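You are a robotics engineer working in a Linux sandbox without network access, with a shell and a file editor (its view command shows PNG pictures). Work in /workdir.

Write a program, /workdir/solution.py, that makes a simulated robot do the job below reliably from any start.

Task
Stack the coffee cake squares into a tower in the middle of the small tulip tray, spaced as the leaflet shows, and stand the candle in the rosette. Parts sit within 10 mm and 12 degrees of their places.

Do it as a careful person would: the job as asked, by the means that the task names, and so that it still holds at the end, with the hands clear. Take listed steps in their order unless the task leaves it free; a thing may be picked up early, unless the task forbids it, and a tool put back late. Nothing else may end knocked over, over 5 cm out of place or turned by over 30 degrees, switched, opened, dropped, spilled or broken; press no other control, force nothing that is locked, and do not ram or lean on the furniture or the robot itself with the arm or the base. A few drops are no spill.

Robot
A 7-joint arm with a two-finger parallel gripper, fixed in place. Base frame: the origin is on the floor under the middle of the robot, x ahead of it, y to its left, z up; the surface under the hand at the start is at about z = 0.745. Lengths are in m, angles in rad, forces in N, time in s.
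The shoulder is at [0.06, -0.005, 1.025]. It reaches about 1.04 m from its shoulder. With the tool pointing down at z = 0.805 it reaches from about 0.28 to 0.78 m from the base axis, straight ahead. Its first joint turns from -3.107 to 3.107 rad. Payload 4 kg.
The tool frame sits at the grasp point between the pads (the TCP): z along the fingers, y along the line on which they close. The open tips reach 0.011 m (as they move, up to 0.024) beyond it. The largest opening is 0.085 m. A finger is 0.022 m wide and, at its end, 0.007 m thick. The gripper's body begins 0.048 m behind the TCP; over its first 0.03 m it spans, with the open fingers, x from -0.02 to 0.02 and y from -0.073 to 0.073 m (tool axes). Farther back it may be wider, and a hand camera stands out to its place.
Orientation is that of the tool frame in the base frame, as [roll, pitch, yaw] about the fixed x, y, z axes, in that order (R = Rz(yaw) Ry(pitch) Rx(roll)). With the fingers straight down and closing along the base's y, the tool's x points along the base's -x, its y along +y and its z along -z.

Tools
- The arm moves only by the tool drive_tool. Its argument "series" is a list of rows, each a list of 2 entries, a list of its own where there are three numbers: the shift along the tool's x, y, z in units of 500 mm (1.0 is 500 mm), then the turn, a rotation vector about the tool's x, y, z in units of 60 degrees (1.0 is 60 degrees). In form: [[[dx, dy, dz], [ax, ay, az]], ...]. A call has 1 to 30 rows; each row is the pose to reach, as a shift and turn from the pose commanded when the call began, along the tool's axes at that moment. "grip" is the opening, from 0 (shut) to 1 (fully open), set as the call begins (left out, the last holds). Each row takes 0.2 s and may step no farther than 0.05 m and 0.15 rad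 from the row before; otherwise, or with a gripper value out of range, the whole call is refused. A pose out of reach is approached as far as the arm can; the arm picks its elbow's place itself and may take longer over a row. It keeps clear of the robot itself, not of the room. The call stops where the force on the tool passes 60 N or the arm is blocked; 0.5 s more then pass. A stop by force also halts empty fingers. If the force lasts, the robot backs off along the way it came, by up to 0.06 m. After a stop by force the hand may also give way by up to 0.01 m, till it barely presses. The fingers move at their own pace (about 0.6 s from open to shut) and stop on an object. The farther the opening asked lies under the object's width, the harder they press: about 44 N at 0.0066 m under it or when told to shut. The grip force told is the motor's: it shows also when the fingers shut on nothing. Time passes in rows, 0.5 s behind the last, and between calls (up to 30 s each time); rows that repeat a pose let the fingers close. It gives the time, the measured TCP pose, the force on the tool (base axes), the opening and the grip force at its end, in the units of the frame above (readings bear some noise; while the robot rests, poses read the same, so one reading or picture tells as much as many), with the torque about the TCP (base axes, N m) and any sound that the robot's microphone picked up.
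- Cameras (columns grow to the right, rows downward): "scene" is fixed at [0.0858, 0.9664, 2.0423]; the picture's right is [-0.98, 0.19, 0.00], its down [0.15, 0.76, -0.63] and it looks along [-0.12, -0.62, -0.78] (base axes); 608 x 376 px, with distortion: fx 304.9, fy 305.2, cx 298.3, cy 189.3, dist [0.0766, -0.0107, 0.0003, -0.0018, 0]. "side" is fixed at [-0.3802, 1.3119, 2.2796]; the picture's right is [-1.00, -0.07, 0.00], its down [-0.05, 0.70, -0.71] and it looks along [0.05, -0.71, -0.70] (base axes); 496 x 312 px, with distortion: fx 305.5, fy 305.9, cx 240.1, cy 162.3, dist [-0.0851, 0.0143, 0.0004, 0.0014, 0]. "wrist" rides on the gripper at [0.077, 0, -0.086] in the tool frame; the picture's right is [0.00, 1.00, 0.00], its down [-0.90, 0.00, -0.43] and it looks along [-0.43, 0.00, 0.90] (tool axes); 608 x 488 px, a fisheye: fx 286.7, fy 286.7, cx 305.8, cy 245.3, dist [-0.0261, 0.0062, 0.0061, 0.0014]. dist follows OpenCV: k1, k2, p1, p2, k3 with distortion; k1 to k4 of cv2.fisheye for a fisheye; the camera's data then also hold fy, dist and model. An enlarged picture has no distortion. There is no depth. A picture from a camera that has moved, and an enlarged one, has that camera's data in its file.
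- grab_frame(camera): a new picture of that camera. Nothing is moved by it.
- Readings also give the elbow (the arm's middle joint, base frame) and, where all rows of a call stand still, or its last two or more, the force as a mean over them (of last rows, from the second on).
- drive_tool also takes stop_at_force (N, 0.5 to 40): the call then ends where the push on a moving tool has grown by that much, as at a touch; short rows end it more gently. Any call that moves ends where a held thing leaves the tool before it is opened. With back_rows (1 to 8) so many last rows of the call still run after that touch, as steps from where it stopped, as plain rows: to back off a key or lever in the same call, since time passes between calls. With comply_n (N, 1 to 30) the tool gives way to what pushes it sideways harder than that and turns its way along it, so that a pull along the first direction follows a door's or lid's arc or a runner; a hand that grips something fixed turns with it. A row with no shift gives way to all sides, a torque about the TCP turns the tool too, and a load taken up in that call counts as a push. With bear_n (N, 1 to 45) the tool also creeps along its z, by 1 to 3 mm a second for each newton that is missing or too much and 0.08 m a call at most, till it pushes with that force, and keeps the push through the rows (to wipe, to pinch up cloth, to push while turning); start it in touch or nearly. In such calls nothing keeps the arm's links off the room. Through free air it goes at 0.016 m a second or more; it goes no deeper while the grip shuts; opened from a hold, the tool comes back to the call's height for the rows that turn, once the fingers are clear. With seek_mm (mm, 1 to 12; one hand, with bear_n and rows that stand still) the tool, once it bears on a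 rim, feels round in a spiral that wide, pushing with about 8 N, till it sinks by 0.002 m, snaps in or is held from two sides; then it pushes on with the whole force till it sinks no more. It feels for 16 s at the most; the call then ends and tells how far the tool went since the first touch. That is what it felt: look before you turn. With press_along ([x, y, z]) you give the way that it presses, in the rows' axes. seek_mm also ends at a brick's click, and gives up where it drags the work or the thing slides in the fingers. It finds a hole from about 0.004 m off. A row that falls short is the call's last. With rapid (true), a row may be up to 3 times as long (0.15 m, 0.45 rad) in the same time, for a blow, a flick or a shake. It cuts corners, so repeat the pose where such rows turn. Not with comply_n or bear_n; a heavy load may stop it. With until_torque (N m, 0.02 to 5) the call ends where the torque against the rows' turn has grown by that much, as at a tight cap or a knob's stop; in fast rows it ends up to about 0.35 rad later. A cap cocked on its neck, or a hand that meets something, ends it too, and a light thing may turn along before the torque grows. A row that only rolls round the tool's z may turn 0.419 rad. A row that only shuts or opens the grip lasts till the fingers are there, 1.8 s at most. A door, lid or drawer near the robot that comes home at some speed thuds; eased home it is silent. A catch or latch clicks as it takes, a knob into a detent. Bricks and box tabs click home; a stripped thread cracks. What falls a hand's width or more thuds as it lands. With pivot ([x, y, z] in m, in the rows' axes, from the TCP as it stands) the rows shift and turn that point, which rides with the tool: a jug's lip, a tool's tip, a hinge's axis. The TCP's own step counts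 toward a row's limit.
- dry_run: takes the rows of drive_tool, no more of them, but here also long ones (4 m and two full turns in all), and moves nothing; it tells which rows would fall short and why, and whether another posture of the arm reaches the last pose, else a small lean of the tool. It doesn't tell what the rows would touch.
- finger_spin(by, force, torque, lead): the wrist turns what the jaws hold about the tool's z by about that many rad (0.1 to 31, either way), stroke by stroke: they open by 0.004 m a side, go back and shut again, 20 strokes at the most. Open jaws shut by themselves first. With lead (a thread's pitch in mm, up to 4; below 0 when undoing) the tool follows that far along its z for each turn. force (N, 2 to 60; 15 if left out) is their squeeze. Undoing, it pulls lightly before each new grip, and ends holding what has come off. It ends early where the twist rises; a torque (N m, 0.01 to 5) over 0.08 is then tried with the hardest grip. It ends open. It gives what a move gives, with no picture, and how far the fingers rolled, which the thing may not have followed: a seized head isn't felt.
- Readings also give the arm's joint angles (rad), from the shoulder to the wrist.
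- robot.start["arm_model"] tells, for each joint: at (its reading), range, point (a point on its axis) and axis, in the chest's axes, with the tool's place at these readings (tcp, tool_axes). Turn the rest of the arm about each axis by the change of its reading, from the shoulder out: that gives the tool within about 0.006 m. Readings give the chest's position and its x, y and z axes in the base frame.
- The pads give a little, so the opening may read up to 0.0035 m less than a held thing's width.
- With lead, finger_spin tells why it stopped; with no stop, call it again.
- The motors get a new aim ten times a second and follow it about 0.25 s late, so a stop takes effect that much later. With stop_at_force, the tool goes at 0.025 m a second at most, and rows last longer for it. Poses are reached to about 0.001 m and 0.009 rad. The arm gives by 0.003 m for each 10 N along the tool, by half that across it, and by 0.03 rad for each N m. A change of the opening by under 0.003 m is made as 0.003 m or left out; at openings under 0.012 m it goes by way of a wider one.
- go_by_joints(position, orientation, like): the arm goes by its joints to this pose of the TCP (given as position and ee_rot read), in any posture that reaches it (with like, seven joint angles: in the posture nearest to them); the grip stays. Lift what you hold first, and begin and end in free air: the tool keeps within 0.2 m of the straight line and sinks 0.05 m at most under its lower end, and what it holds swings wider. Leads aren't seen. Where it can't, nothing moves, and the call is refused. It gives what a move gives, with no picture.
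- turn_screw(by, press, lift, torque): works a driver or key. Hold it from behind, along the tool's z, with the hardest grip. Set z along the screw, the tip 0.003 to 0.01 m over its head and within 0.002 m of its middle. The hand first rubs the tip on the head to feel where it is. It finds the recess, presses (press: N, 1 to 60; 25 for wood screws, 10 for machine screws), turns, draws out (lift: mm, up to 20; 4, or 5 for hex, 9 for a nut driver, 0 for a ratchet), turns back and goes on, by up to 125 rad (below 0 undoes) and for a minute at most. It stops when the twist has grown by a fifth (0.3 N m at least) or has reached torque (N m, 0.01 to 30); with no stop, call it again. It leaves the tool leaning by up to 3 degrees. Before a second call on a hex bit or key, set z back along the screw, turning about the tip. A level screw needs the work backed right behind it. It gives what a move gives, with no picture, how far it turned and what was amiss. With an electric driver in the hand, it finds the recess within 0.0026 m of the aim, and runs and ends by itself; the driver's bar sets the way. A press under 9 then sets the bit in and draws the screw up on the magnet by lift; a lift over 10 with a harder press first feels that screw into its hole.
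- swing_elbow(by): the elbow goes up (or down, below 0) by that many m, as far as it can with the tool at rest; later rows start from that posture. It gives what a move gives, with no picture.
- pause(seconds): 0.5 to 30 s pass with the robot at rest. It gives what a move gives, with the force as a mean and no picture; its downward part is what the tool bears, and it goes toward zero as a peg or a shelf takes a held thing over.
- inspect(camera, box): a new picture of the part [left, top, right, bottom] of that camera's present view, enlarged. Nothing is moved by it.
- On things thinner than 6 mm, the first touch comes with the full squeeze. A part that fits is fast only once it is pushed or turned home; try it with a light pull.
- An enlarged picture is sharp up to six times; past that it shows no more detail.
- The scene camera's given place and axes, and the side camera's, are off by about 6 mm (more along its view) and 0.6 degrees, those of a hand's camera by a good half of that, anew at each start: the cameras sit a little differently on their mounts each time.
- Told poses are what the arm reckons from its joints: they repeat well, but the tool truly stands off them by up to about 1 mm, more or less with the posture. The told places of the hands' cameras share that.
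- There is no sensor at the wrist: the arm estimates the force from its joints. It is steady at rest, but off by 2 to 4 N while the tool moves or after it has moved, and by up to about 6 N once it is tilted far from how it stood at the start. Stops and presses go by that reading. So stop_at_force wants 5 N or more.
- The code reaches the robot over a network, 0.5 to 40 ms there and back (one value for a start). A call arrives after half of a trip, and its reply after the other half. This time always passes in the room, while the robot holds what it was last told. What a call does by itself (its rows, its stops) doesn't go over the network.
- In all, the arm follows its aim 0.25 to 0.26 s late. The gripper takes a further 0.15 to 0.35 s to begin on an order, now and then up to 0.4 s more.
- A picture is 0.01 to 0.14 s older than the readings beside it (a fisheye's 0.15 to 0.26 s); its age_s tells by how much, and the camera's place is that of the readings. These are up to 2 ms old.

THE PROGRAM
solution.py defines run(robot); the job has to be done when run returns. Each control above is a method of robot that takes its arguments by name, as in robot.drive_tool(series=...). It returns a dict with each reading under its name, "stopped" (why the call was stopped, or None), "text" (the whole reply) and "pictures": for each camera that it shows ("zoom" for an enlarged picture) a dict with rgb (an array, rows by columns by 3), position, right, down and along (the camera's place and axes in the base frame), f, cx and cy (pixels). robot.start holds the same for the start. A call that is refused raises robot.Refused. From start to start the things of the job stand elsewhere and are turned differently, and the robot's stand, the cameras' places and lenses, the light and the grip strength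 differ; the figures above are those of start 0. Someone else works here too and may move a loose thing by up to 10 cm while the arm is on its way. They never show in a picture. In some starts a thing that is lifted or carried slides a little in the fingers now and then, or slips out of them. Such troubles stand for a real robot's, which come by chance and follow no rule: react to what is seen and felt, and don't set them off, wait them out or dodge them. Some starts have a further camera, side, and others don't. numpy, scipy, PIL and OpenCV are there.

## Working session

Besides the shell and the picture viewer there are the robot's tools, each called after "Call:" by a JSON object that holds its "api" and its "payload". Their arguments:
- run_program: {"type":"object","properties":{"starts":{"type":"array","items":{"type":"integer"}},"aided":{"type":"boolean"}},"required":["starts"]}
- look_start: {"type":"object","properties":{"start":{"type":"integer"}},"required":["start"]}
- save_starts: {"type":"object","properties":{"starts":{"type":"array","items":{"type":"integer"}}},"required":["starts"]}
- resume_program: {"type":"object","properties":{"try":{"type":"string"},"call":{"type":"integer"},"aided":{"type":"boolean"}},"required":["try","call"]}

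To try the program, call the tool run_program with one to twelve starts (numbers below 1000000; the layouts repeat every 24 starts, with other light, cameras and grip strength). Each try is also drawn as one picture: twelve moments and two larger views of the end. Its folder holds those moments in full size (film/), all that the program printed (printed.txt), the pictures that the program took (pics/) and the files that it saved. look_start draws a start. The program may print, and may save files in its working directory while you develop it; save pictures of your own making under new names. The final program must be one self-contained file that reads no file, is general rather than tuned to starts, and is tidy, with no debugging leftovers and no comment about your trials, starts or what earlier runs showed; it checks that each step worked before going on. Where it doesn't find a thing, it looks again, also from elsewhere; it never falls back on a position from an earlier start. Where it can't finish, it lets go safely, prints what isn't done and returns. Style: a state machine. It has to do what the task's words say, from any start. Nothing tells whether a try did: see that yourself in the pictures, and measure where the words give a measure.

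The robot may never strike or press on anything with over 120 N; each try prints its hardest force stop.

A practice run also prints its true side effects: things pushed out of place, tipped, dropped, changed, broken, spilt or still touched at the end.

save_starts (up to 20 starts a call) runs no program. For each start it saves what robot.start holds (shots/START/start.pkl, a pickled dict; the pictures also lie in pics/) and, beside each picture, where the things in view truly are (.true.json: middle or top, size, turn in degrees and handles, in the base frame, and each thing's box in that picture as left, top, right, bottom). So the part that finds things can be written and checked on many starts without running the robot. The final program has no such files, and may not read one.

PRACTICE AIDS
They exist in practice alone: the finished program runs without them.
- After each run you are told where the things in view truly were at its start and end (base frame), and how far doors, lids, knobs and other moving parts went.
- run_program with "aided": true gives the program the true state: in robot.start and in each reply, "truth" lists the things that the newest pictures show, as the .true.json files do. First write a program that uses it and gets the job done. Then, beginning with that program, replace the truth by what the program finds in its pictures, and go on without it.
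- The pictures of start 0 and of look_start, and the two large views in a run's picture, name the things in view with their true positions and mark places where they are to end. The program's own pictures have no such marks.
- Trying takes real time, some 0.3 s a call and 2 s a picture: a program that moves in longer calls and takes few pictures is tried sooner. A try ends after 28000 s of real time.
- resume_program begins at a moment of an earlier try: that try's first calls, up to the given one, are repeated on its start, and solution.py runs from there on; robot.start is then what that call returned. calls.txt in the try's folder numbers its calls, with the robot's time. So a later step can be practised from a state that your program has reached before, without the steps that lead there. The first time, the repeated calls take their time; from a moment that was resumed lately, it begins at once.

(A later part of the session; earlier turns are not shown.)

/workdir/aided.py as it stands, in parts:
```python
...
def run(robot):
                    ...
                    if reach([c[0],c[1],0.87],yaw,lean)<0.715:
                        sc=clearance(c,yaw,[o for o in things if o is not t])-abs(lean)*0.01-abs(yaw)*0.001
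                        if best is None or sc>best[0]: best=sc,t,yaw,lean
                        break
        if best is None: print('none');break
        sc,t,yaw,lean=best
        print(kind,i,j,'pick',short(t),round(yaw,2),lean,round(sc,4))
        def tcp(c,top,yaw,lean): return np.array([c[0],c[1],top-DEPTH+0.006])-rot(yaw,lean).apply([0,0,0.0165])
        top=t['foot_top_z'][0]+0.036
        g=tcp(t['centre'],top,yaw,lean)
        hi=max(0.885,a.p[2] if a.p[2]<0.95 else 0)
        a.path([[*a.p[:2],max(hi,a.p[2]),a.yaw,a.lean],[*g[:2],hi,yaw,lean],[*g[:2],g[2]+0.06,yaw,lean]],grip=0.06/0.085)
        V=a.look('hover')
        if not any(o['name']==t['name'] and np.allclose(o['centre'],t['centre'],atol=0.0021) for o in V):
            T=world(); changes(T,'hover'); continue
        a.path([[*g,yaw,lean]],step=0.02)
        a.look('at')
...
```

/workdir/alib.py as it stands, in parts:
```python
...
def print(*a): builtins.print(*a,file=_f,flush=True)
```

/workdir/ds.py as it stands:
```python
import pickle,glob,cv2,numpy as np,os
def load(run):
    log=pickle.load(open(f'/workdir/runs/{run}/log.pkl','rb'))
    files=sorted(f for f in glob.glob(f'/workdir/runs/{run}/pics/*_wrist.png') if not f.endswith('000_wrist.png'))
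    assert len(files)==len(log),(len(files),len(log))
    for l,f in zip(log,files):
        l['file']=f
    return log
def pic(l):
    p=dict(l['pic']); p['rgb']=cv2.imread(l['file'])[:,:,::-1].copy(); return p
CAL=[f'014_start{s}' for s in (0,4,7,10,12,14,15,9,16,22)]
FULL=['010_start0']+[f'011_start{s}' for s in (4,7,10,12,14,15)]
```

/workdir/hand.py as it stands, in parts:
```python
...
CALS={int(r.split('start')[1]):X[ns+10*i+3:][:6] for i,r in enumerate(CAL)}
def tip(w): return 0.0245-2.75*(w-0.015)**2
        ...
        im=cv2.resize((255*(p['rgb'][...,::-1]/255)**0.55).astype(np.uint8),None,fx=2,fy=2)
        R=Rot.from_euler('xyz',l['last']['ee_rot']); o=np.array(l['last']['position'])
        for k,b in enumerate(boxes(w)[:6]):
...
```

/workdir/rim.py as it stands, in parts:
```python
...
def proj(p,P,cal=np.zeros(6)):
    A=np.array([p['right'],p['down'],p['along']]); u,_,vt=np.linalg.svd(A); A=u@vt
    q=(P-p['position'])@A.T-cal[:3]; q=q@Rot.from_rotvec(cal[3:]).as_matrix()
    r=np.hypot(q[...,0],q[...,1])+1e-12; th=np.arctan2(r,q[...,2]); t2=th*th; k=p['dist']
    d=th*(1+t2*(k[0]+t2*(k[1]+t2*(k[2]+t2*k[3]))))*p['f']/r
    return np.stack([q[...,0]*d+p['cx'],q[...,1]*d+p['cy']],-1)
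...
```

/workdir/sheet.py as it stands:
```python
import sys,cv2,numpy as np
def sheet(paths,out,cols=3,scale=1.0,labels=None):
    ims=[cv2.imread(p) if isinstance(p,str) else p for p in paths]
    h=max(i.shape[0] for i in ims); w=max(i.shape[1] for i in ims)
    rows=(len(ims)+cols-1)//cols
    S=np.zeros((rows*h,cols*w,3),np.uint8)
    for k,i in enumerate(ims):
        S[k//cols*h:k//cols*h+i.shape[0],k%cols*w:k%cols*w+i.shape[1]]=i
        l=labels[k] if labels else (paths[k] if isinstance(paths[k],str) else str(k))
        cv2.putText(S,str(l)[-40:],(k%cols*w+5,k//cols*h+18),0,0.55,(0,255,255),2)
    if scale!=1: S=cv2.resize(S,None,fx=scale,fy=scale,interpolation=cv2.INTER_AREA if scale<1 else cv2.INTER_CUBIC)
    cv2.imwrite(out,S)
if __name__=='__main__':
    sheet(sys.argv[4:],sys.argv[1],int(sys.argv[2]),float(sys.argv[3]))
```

View /workdir/v/a.png

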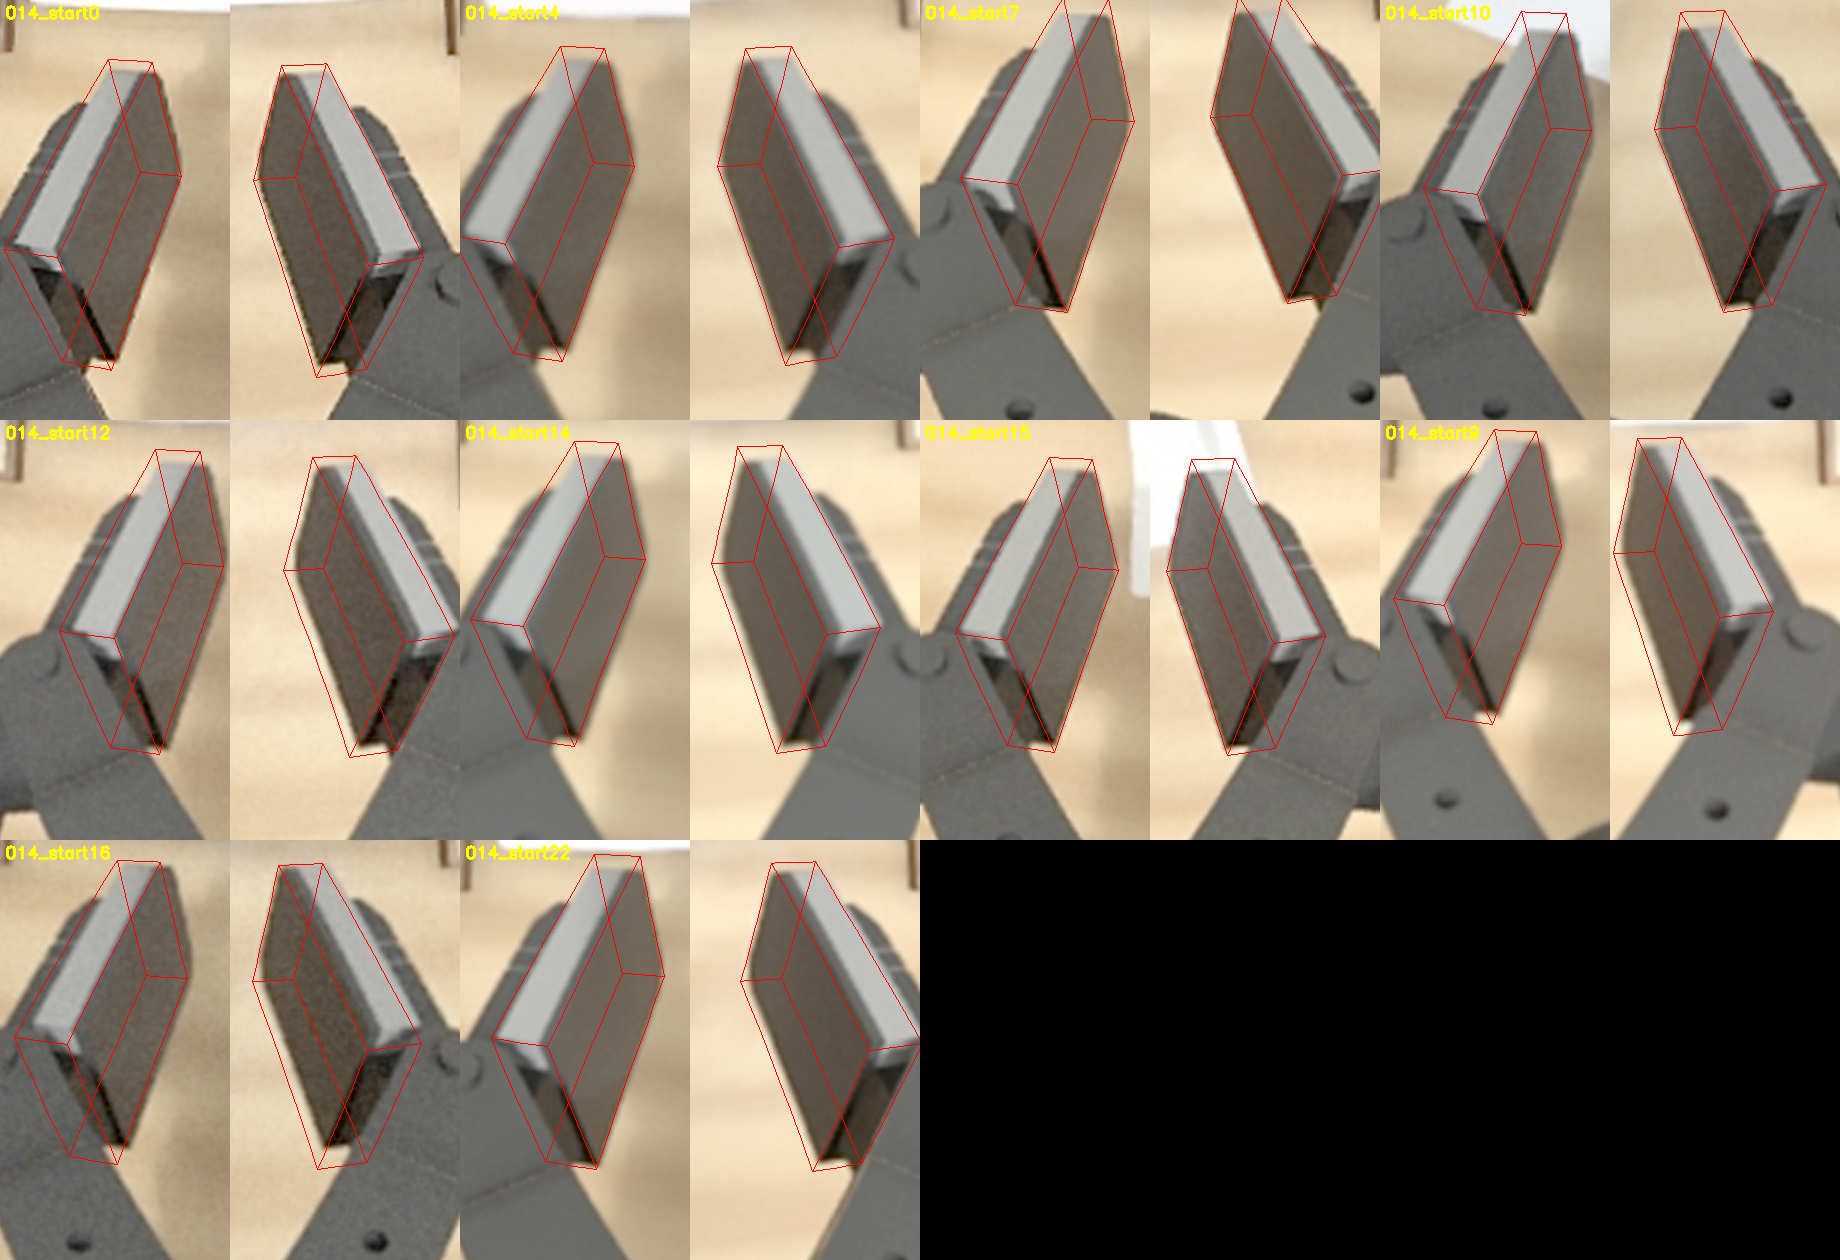

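```bash
cd /workdir; cat > stats.py <<'EOF'
from hand import *
import matplotlib
EOF
python3 -c "import matplotlib" ; cat > stats.py <<'EOF'
from hand import *
def boxes(w):
    t,h=tip(w),w/2
    B=[(-.011,.011,h,h+.007,t-.04,t-.002),(-.0075,.0075,h+.007,h+.0135,t-.045,t-.008),(-.0195,.0195,.8*h+.004,h+.013,t-.066,t-.044),(-.014,.014,h+.013,h+.032,t-.07,t-.048),(-.02,.02,0,.073,-.1,-.048)]
    return B+[(a,b,-d,-c,e,f) for a,b,c,d,e,f in B]
def entry(c,A,half,o,rays):
    o=(o-c)@A; d=rays@A
    with np.errstate(all='ignore'): a,b=(-half-o)/d,(half-o)/d
    n,f=np.minimum(a,b).max(-1),np.maximum(a,b).min(-1)
    return np.where((n<f)&(f>0),n,np.inf)
rng=np.random.default_rng(0); out=[]
for r in CAL+FULL:
    s=int(r.split('start')[1]); cal=CALS[s]; L=load(r)
    for li,l in enumerate(L):
        if r in FULL and li%3: continue
        p=pic(l); rgb=cv2.GaussianBlur(p['rgb'].astype(np.float32),(0,0),1.0)
        R=Rot.from_euler('xyz',l['last']['ee_rot']).as_matrix(); o=np.array(l['last']['position'])
        A=np.array([p['right'],p['down'],p['along']]); cam=p['position']+cal[:3]@A
        S=[(o+R@np.reshape(b,(3,2)).mean(1),R,np.diff(np.reshape(b,(3,2)))[:,0]/2+.002) for b in boxes(l['last']['width'])]
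        C=[t for t in l['truth'] if 'square' in t['name']]
        if any(t['tilt']>3 for t in C): continue
        CB=[(np.r_[t['centre'][:2],t['foot_top_z'][0]+.018],Rot.from_euler('z',t['yaw'],degrees=True).as_matrix(),np.array([.024,.024,.018])) for t in C]
        ref=np.percentile(rgb[40:300,100:500].mean(2),[50,75,90])
        def add(P,cls,skip=None,grow=.002):
            d=P-cam; n=np.linalg.norm(d,axis=1); d/=n[:,None]; ok=d@A[2]>0.55
            for b in S+[(c,a,h+grow) for k,(c,a,h) in enumerate(CB) if k!=skip]: ok&=entry(*b,cam,d)>n
            uv=proj(p,P,cal); ok&=(uv[:,1]>2)&(uv[:,1]<485)&(uv[:,0]>2)&(uv[:,0]<605)
            uv=np.round(uv[ok]).astype(int)
            for c in rgb[uv[:,1],uv[:,0]]: out.append([cls,s,*c,*ref])
        for k,(t,(c,a,h)) in enumerate(zip(C,CB)):
            kind=['choc','whit','coff','rose'].index(t['name'][:4])
            q=rng.uniform(-.019,.019,(12,2))
            if kind==3: q=np.array([[i*.018,j*.018] for i in(-1,1) for j in(-1,1)]*3)+rng.uniform(-.001,.001,(12,2))
            add(c+np.c_[q,np.full(12,.018)]@a.T,kind,k)
            for n in np.array([[1,0,0],[-1,0,0],[0,1,0],[0,-1,0]])@a.T:
                v=cam-c-n*.024
                if n@v/np.linalg.norm(v)>0.3: add(c+n*.024+np.outer(rng.uniform(-.019,.019,4),np.cross(n,[0,0,1]))+np.outer(rng.uniform(-.013,.008,4),[0,0,1]),4,k)
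        add(np.c_[rng.uniform(.38,.8,150),rng.uniform(-.5,.5,150),np.full(150,.75)],5,None,.004)
np.save('stats.npy',np.array(out)); print(len(out))
EOF
time python3 stats.py; cat > plot.py <<'EOF'
import numpy as np,cv2
from sheet import sheet
D=np.load('stats.npy'); cls=D[:,0]; c=np.log(D[:,2:5]+4); u=c[:,1]-c[:,0]; v=c[:,2]-c[:,0]; l=np.log(D[:,2]+4)-np.log(D[:,6]+4)
ims=[];lab=[]
for (a,b,ra,rb,n) in((u,v,(-1,.3),(-1.8,.4),'u v'),(l,v,(-3,.7),(-1.8,.4),'l v')):
  for k,name in enumerate(['choc','white','coffee','pink','sponge','bg']):
    H=np.histogram2d(b[cls==k],a[cls==k],bins=100,range=[rb,ra])[0]; im=cv2.applyColorMap((255*(H/H.max())**.3).astype(np.uint8),cv2.COLORMAP_INFERNO)
    im=cv2.resize(im,None,fx=3.2,fy=4,interpolation=0)
    for t in np.arange(-3,1,.5):
        x=int((t-ra[0])/(ra[1]-ra[0])*320); cv2.line(im,(x,0),(x,400),(90,90,90)); cv2.putText(im,f'{t}',(x,395),0,.35,(255,255,255))
        y=int((t-rb[0])/(rb[1]-rb[0])*400); cv2.line(im,(0,y),(320,y),(90,90,90)); cv2.putText(im,f'{t}',(0,y),0,.35,(255,255,255))
    ims.append(im); lab.append(name+' '+n)
sheet(ims,'v/a.png',6,1,lab)
for s in np.unique(D[:,1]):
    print(int(s),[np.round([np.median(u[m]),np.median(v[m]),np.median(l[m])],2).tolist() for m in[(cls==k)&(D[:,1]==s) for k in range(5)]],np.round(np.percentile(D[D[:,1]==s,6],[5,50,95])))
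EOF
python3 plot.py
```

```text
51847
0 [[-0.24, -0.38, -1.01], [-0.0, -0.06, 0.13], [-0.29, -0.83, 0.07], [-0.31, -0.3, 0.22], [-0.49, -1.07, -1.01]] [162. 201. 252.]
4 [[-0.24, -0.38, -1.04], [-0.0, -0.06, 0.18], [-0.29, -0.85, 0.08], [-0.31, -0.3, 0.16], [-0.46, -1.02, -1.03]] [154. 191. 240.]
7 [[-0.23, -0.37, -0.96], [-0.0, -0.06, 0.09], [-0.27, -0.83, 0.09], [-0.27, -0.29, 0.11], [-0.47, -1.03, -0.93]] [153. 194. 251.]
9 [[-0.28, -0.44, -0.98], [-0.0, -0.02, 0.2], [-0.28, -0.83, 0.12], [-0.28, -0.29, 0.14], [-0.46, -1.01, -1.0]] [174. 193. 253.]
10 [[-0.22, -0.35, -1.0], [0.0, -0.05, 0.18], [-0.28, -0.83, 0.08], [-0.29, -0.27, 0.16], [-0.46, -1.03, -1.0]] [151. 194. 228.]
12 [[-0.23, -0.35, -0.98], [-0.02, -0.07, 0.15], [-0.28, -0.79, 0.05], [-0.29, -0.27, 0.25], [-0.47, -0.99, -0.95]] [149. 193. 242.]
14 [[-0.22, -0.35, -1.07], [-0.0, -0.05, 0.12], [-0.27, -0.8, 0.0], [-0.28, -0.26, 0.14], [-0.45, -0.98, -1.04]] [151. 191. 254.]
15 [[-0.24, -0.39, -0.92], [-0.0, -0.04, 0.11], [-0.28, -0.82, 0.1], [-0.3, -0.31, 0.2], [-0.49, -1.09, -0.93]] [170. 201. 250.]
16 [[-0.26, -0.41, -1.04], [-0.0, -0.05, 0.2], [-0.29, -0.85, 0.08], [-0.3, -0.29, 0.26], [-0.47, -1.09, -1.11]] [149. 183. 230.]
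22 [[-0.26, -0.39, -1.02], [-0.0, -0.03, 0.18], [-0.29, -0.84, 0.07], [-0.29, -0.28, 0.24], [-0.46, -0.99, -1.04]] [149. 195. 254.]Traceback (most recent call last):
  File "<string>", line 1, in <module>
    import matplotlib
ModuleNotFoundError: No module named 'matplotlib'

real	0m11.631s
user	0m10.890s
sys	0m0.561s
```

View /workdir/v/a.png

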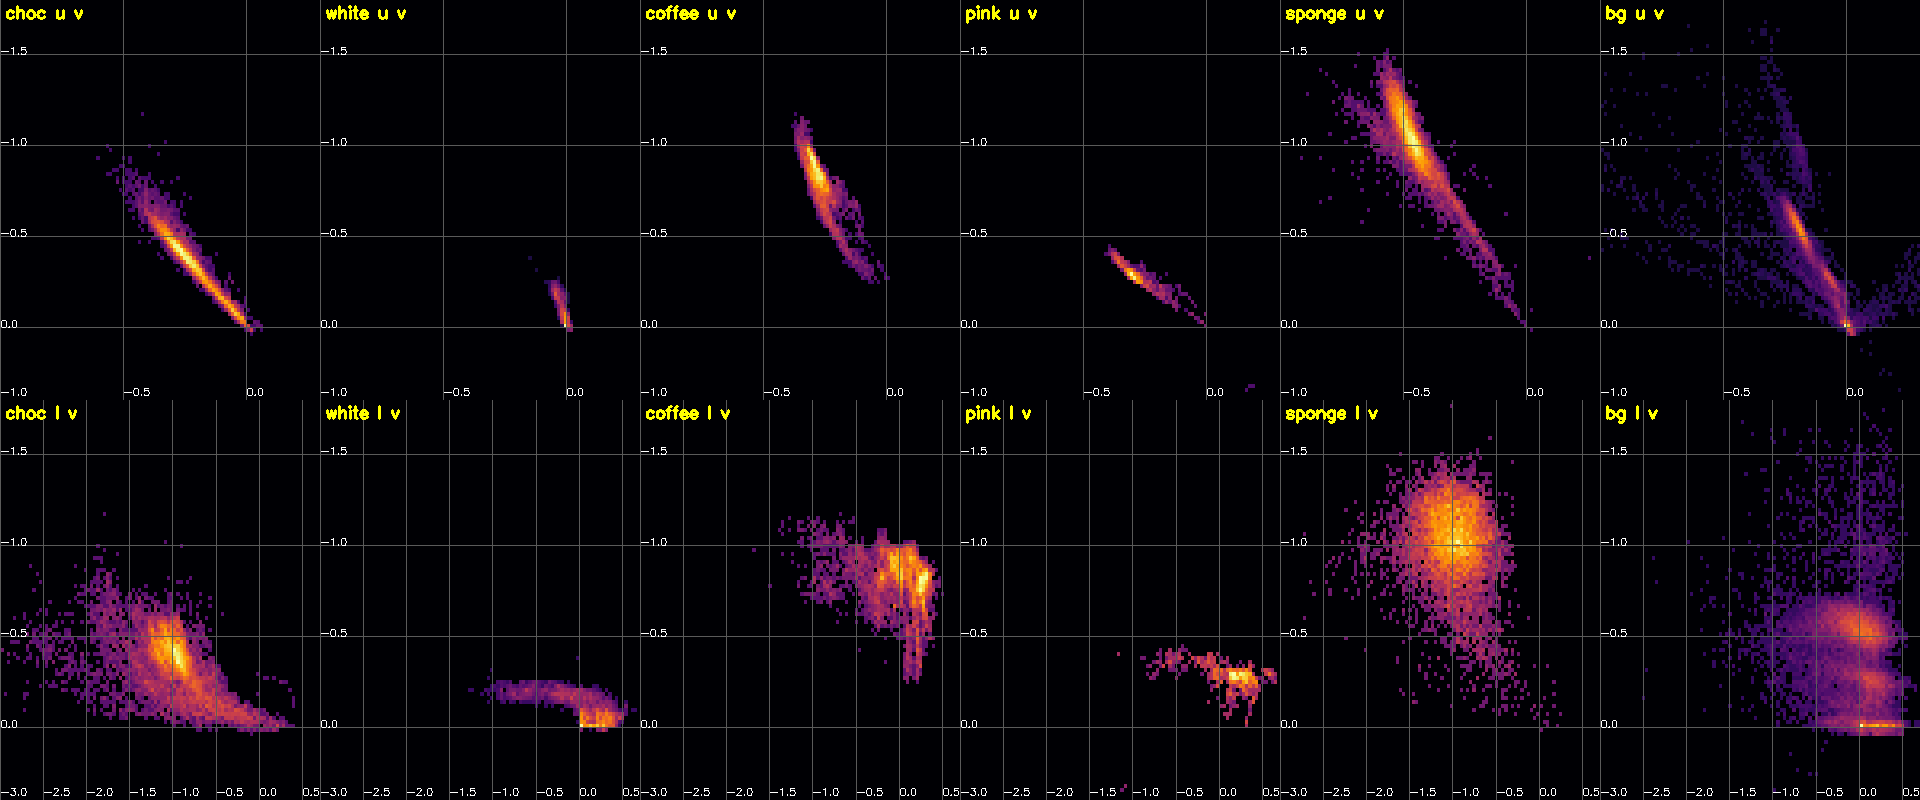

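```bash
cd /workdir; cat > cls.py <<'EOF'
from ds import *
from sheet import sheet
def ramp(x,a,b): return np.clip((x-a)/(b-a),0,1)
def classes(rgb):
    c=np.log(cv2.GaussianBlur(rgb.astype(np.float32),(0,0),1.3)+4)
    s=c[...,0]-c[...,2]; g=c[...,0]-c[...,1]; red=g-0.33*s; hue=g/np.maximum(s,0.03)
    l=c[...,0]-np.log(np.percentile(rgb[40:300,100:500].mean(2),75)+4)
    return dict(sponge=ramp(red,.02,.07)*ramp(red,.45,.35)*ramp(s,.35,.75)*ramp(l,-.1,-.5),
     choc=ramp(hue,.42,.55)*ramp(hue,1.0,.8)*ramp(l,0,-.6),
     coffee=ramp(s,.6,.78)*ramp(abs(red),.09,.04),
     white=ramp(s,.3,.2)*ramp(red,.03,0)*ramp(red,-.1,-.06)*ramp(l,-1.3,-.9),
     pink=ramp(hue,.7,.9)*ramp(hue,1.4,1.2)*ramp(s,.08,.18)*ramp(s,.7,.5)*ramp(l,-1.2,-.7))
COL=dict(sponge=(0,0,255),choc=(255,80,0),coffee=(0,200,255),white=(150,150,150),pink=(255,0,255))
ims=[]
sel=[('014_start9',0),('014_start16',6),('014_start4',8),('011_start12',40),('011_start14',62),('011_start10',88)]
for r,k in sel:
    p=pic(load(r)[k]); C=classes(p['rgb'])
    ims.append(p['rgb'][...,::-1]); ims.append(np.clip(sum(C[n][...,None]*np.array(COL[n]) for n in C),0,255).astype(np.uint8))
sheet(ims,'v/a.png',4,0.8)
EOF
python3 cls.py
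```

```text
(no output)
```

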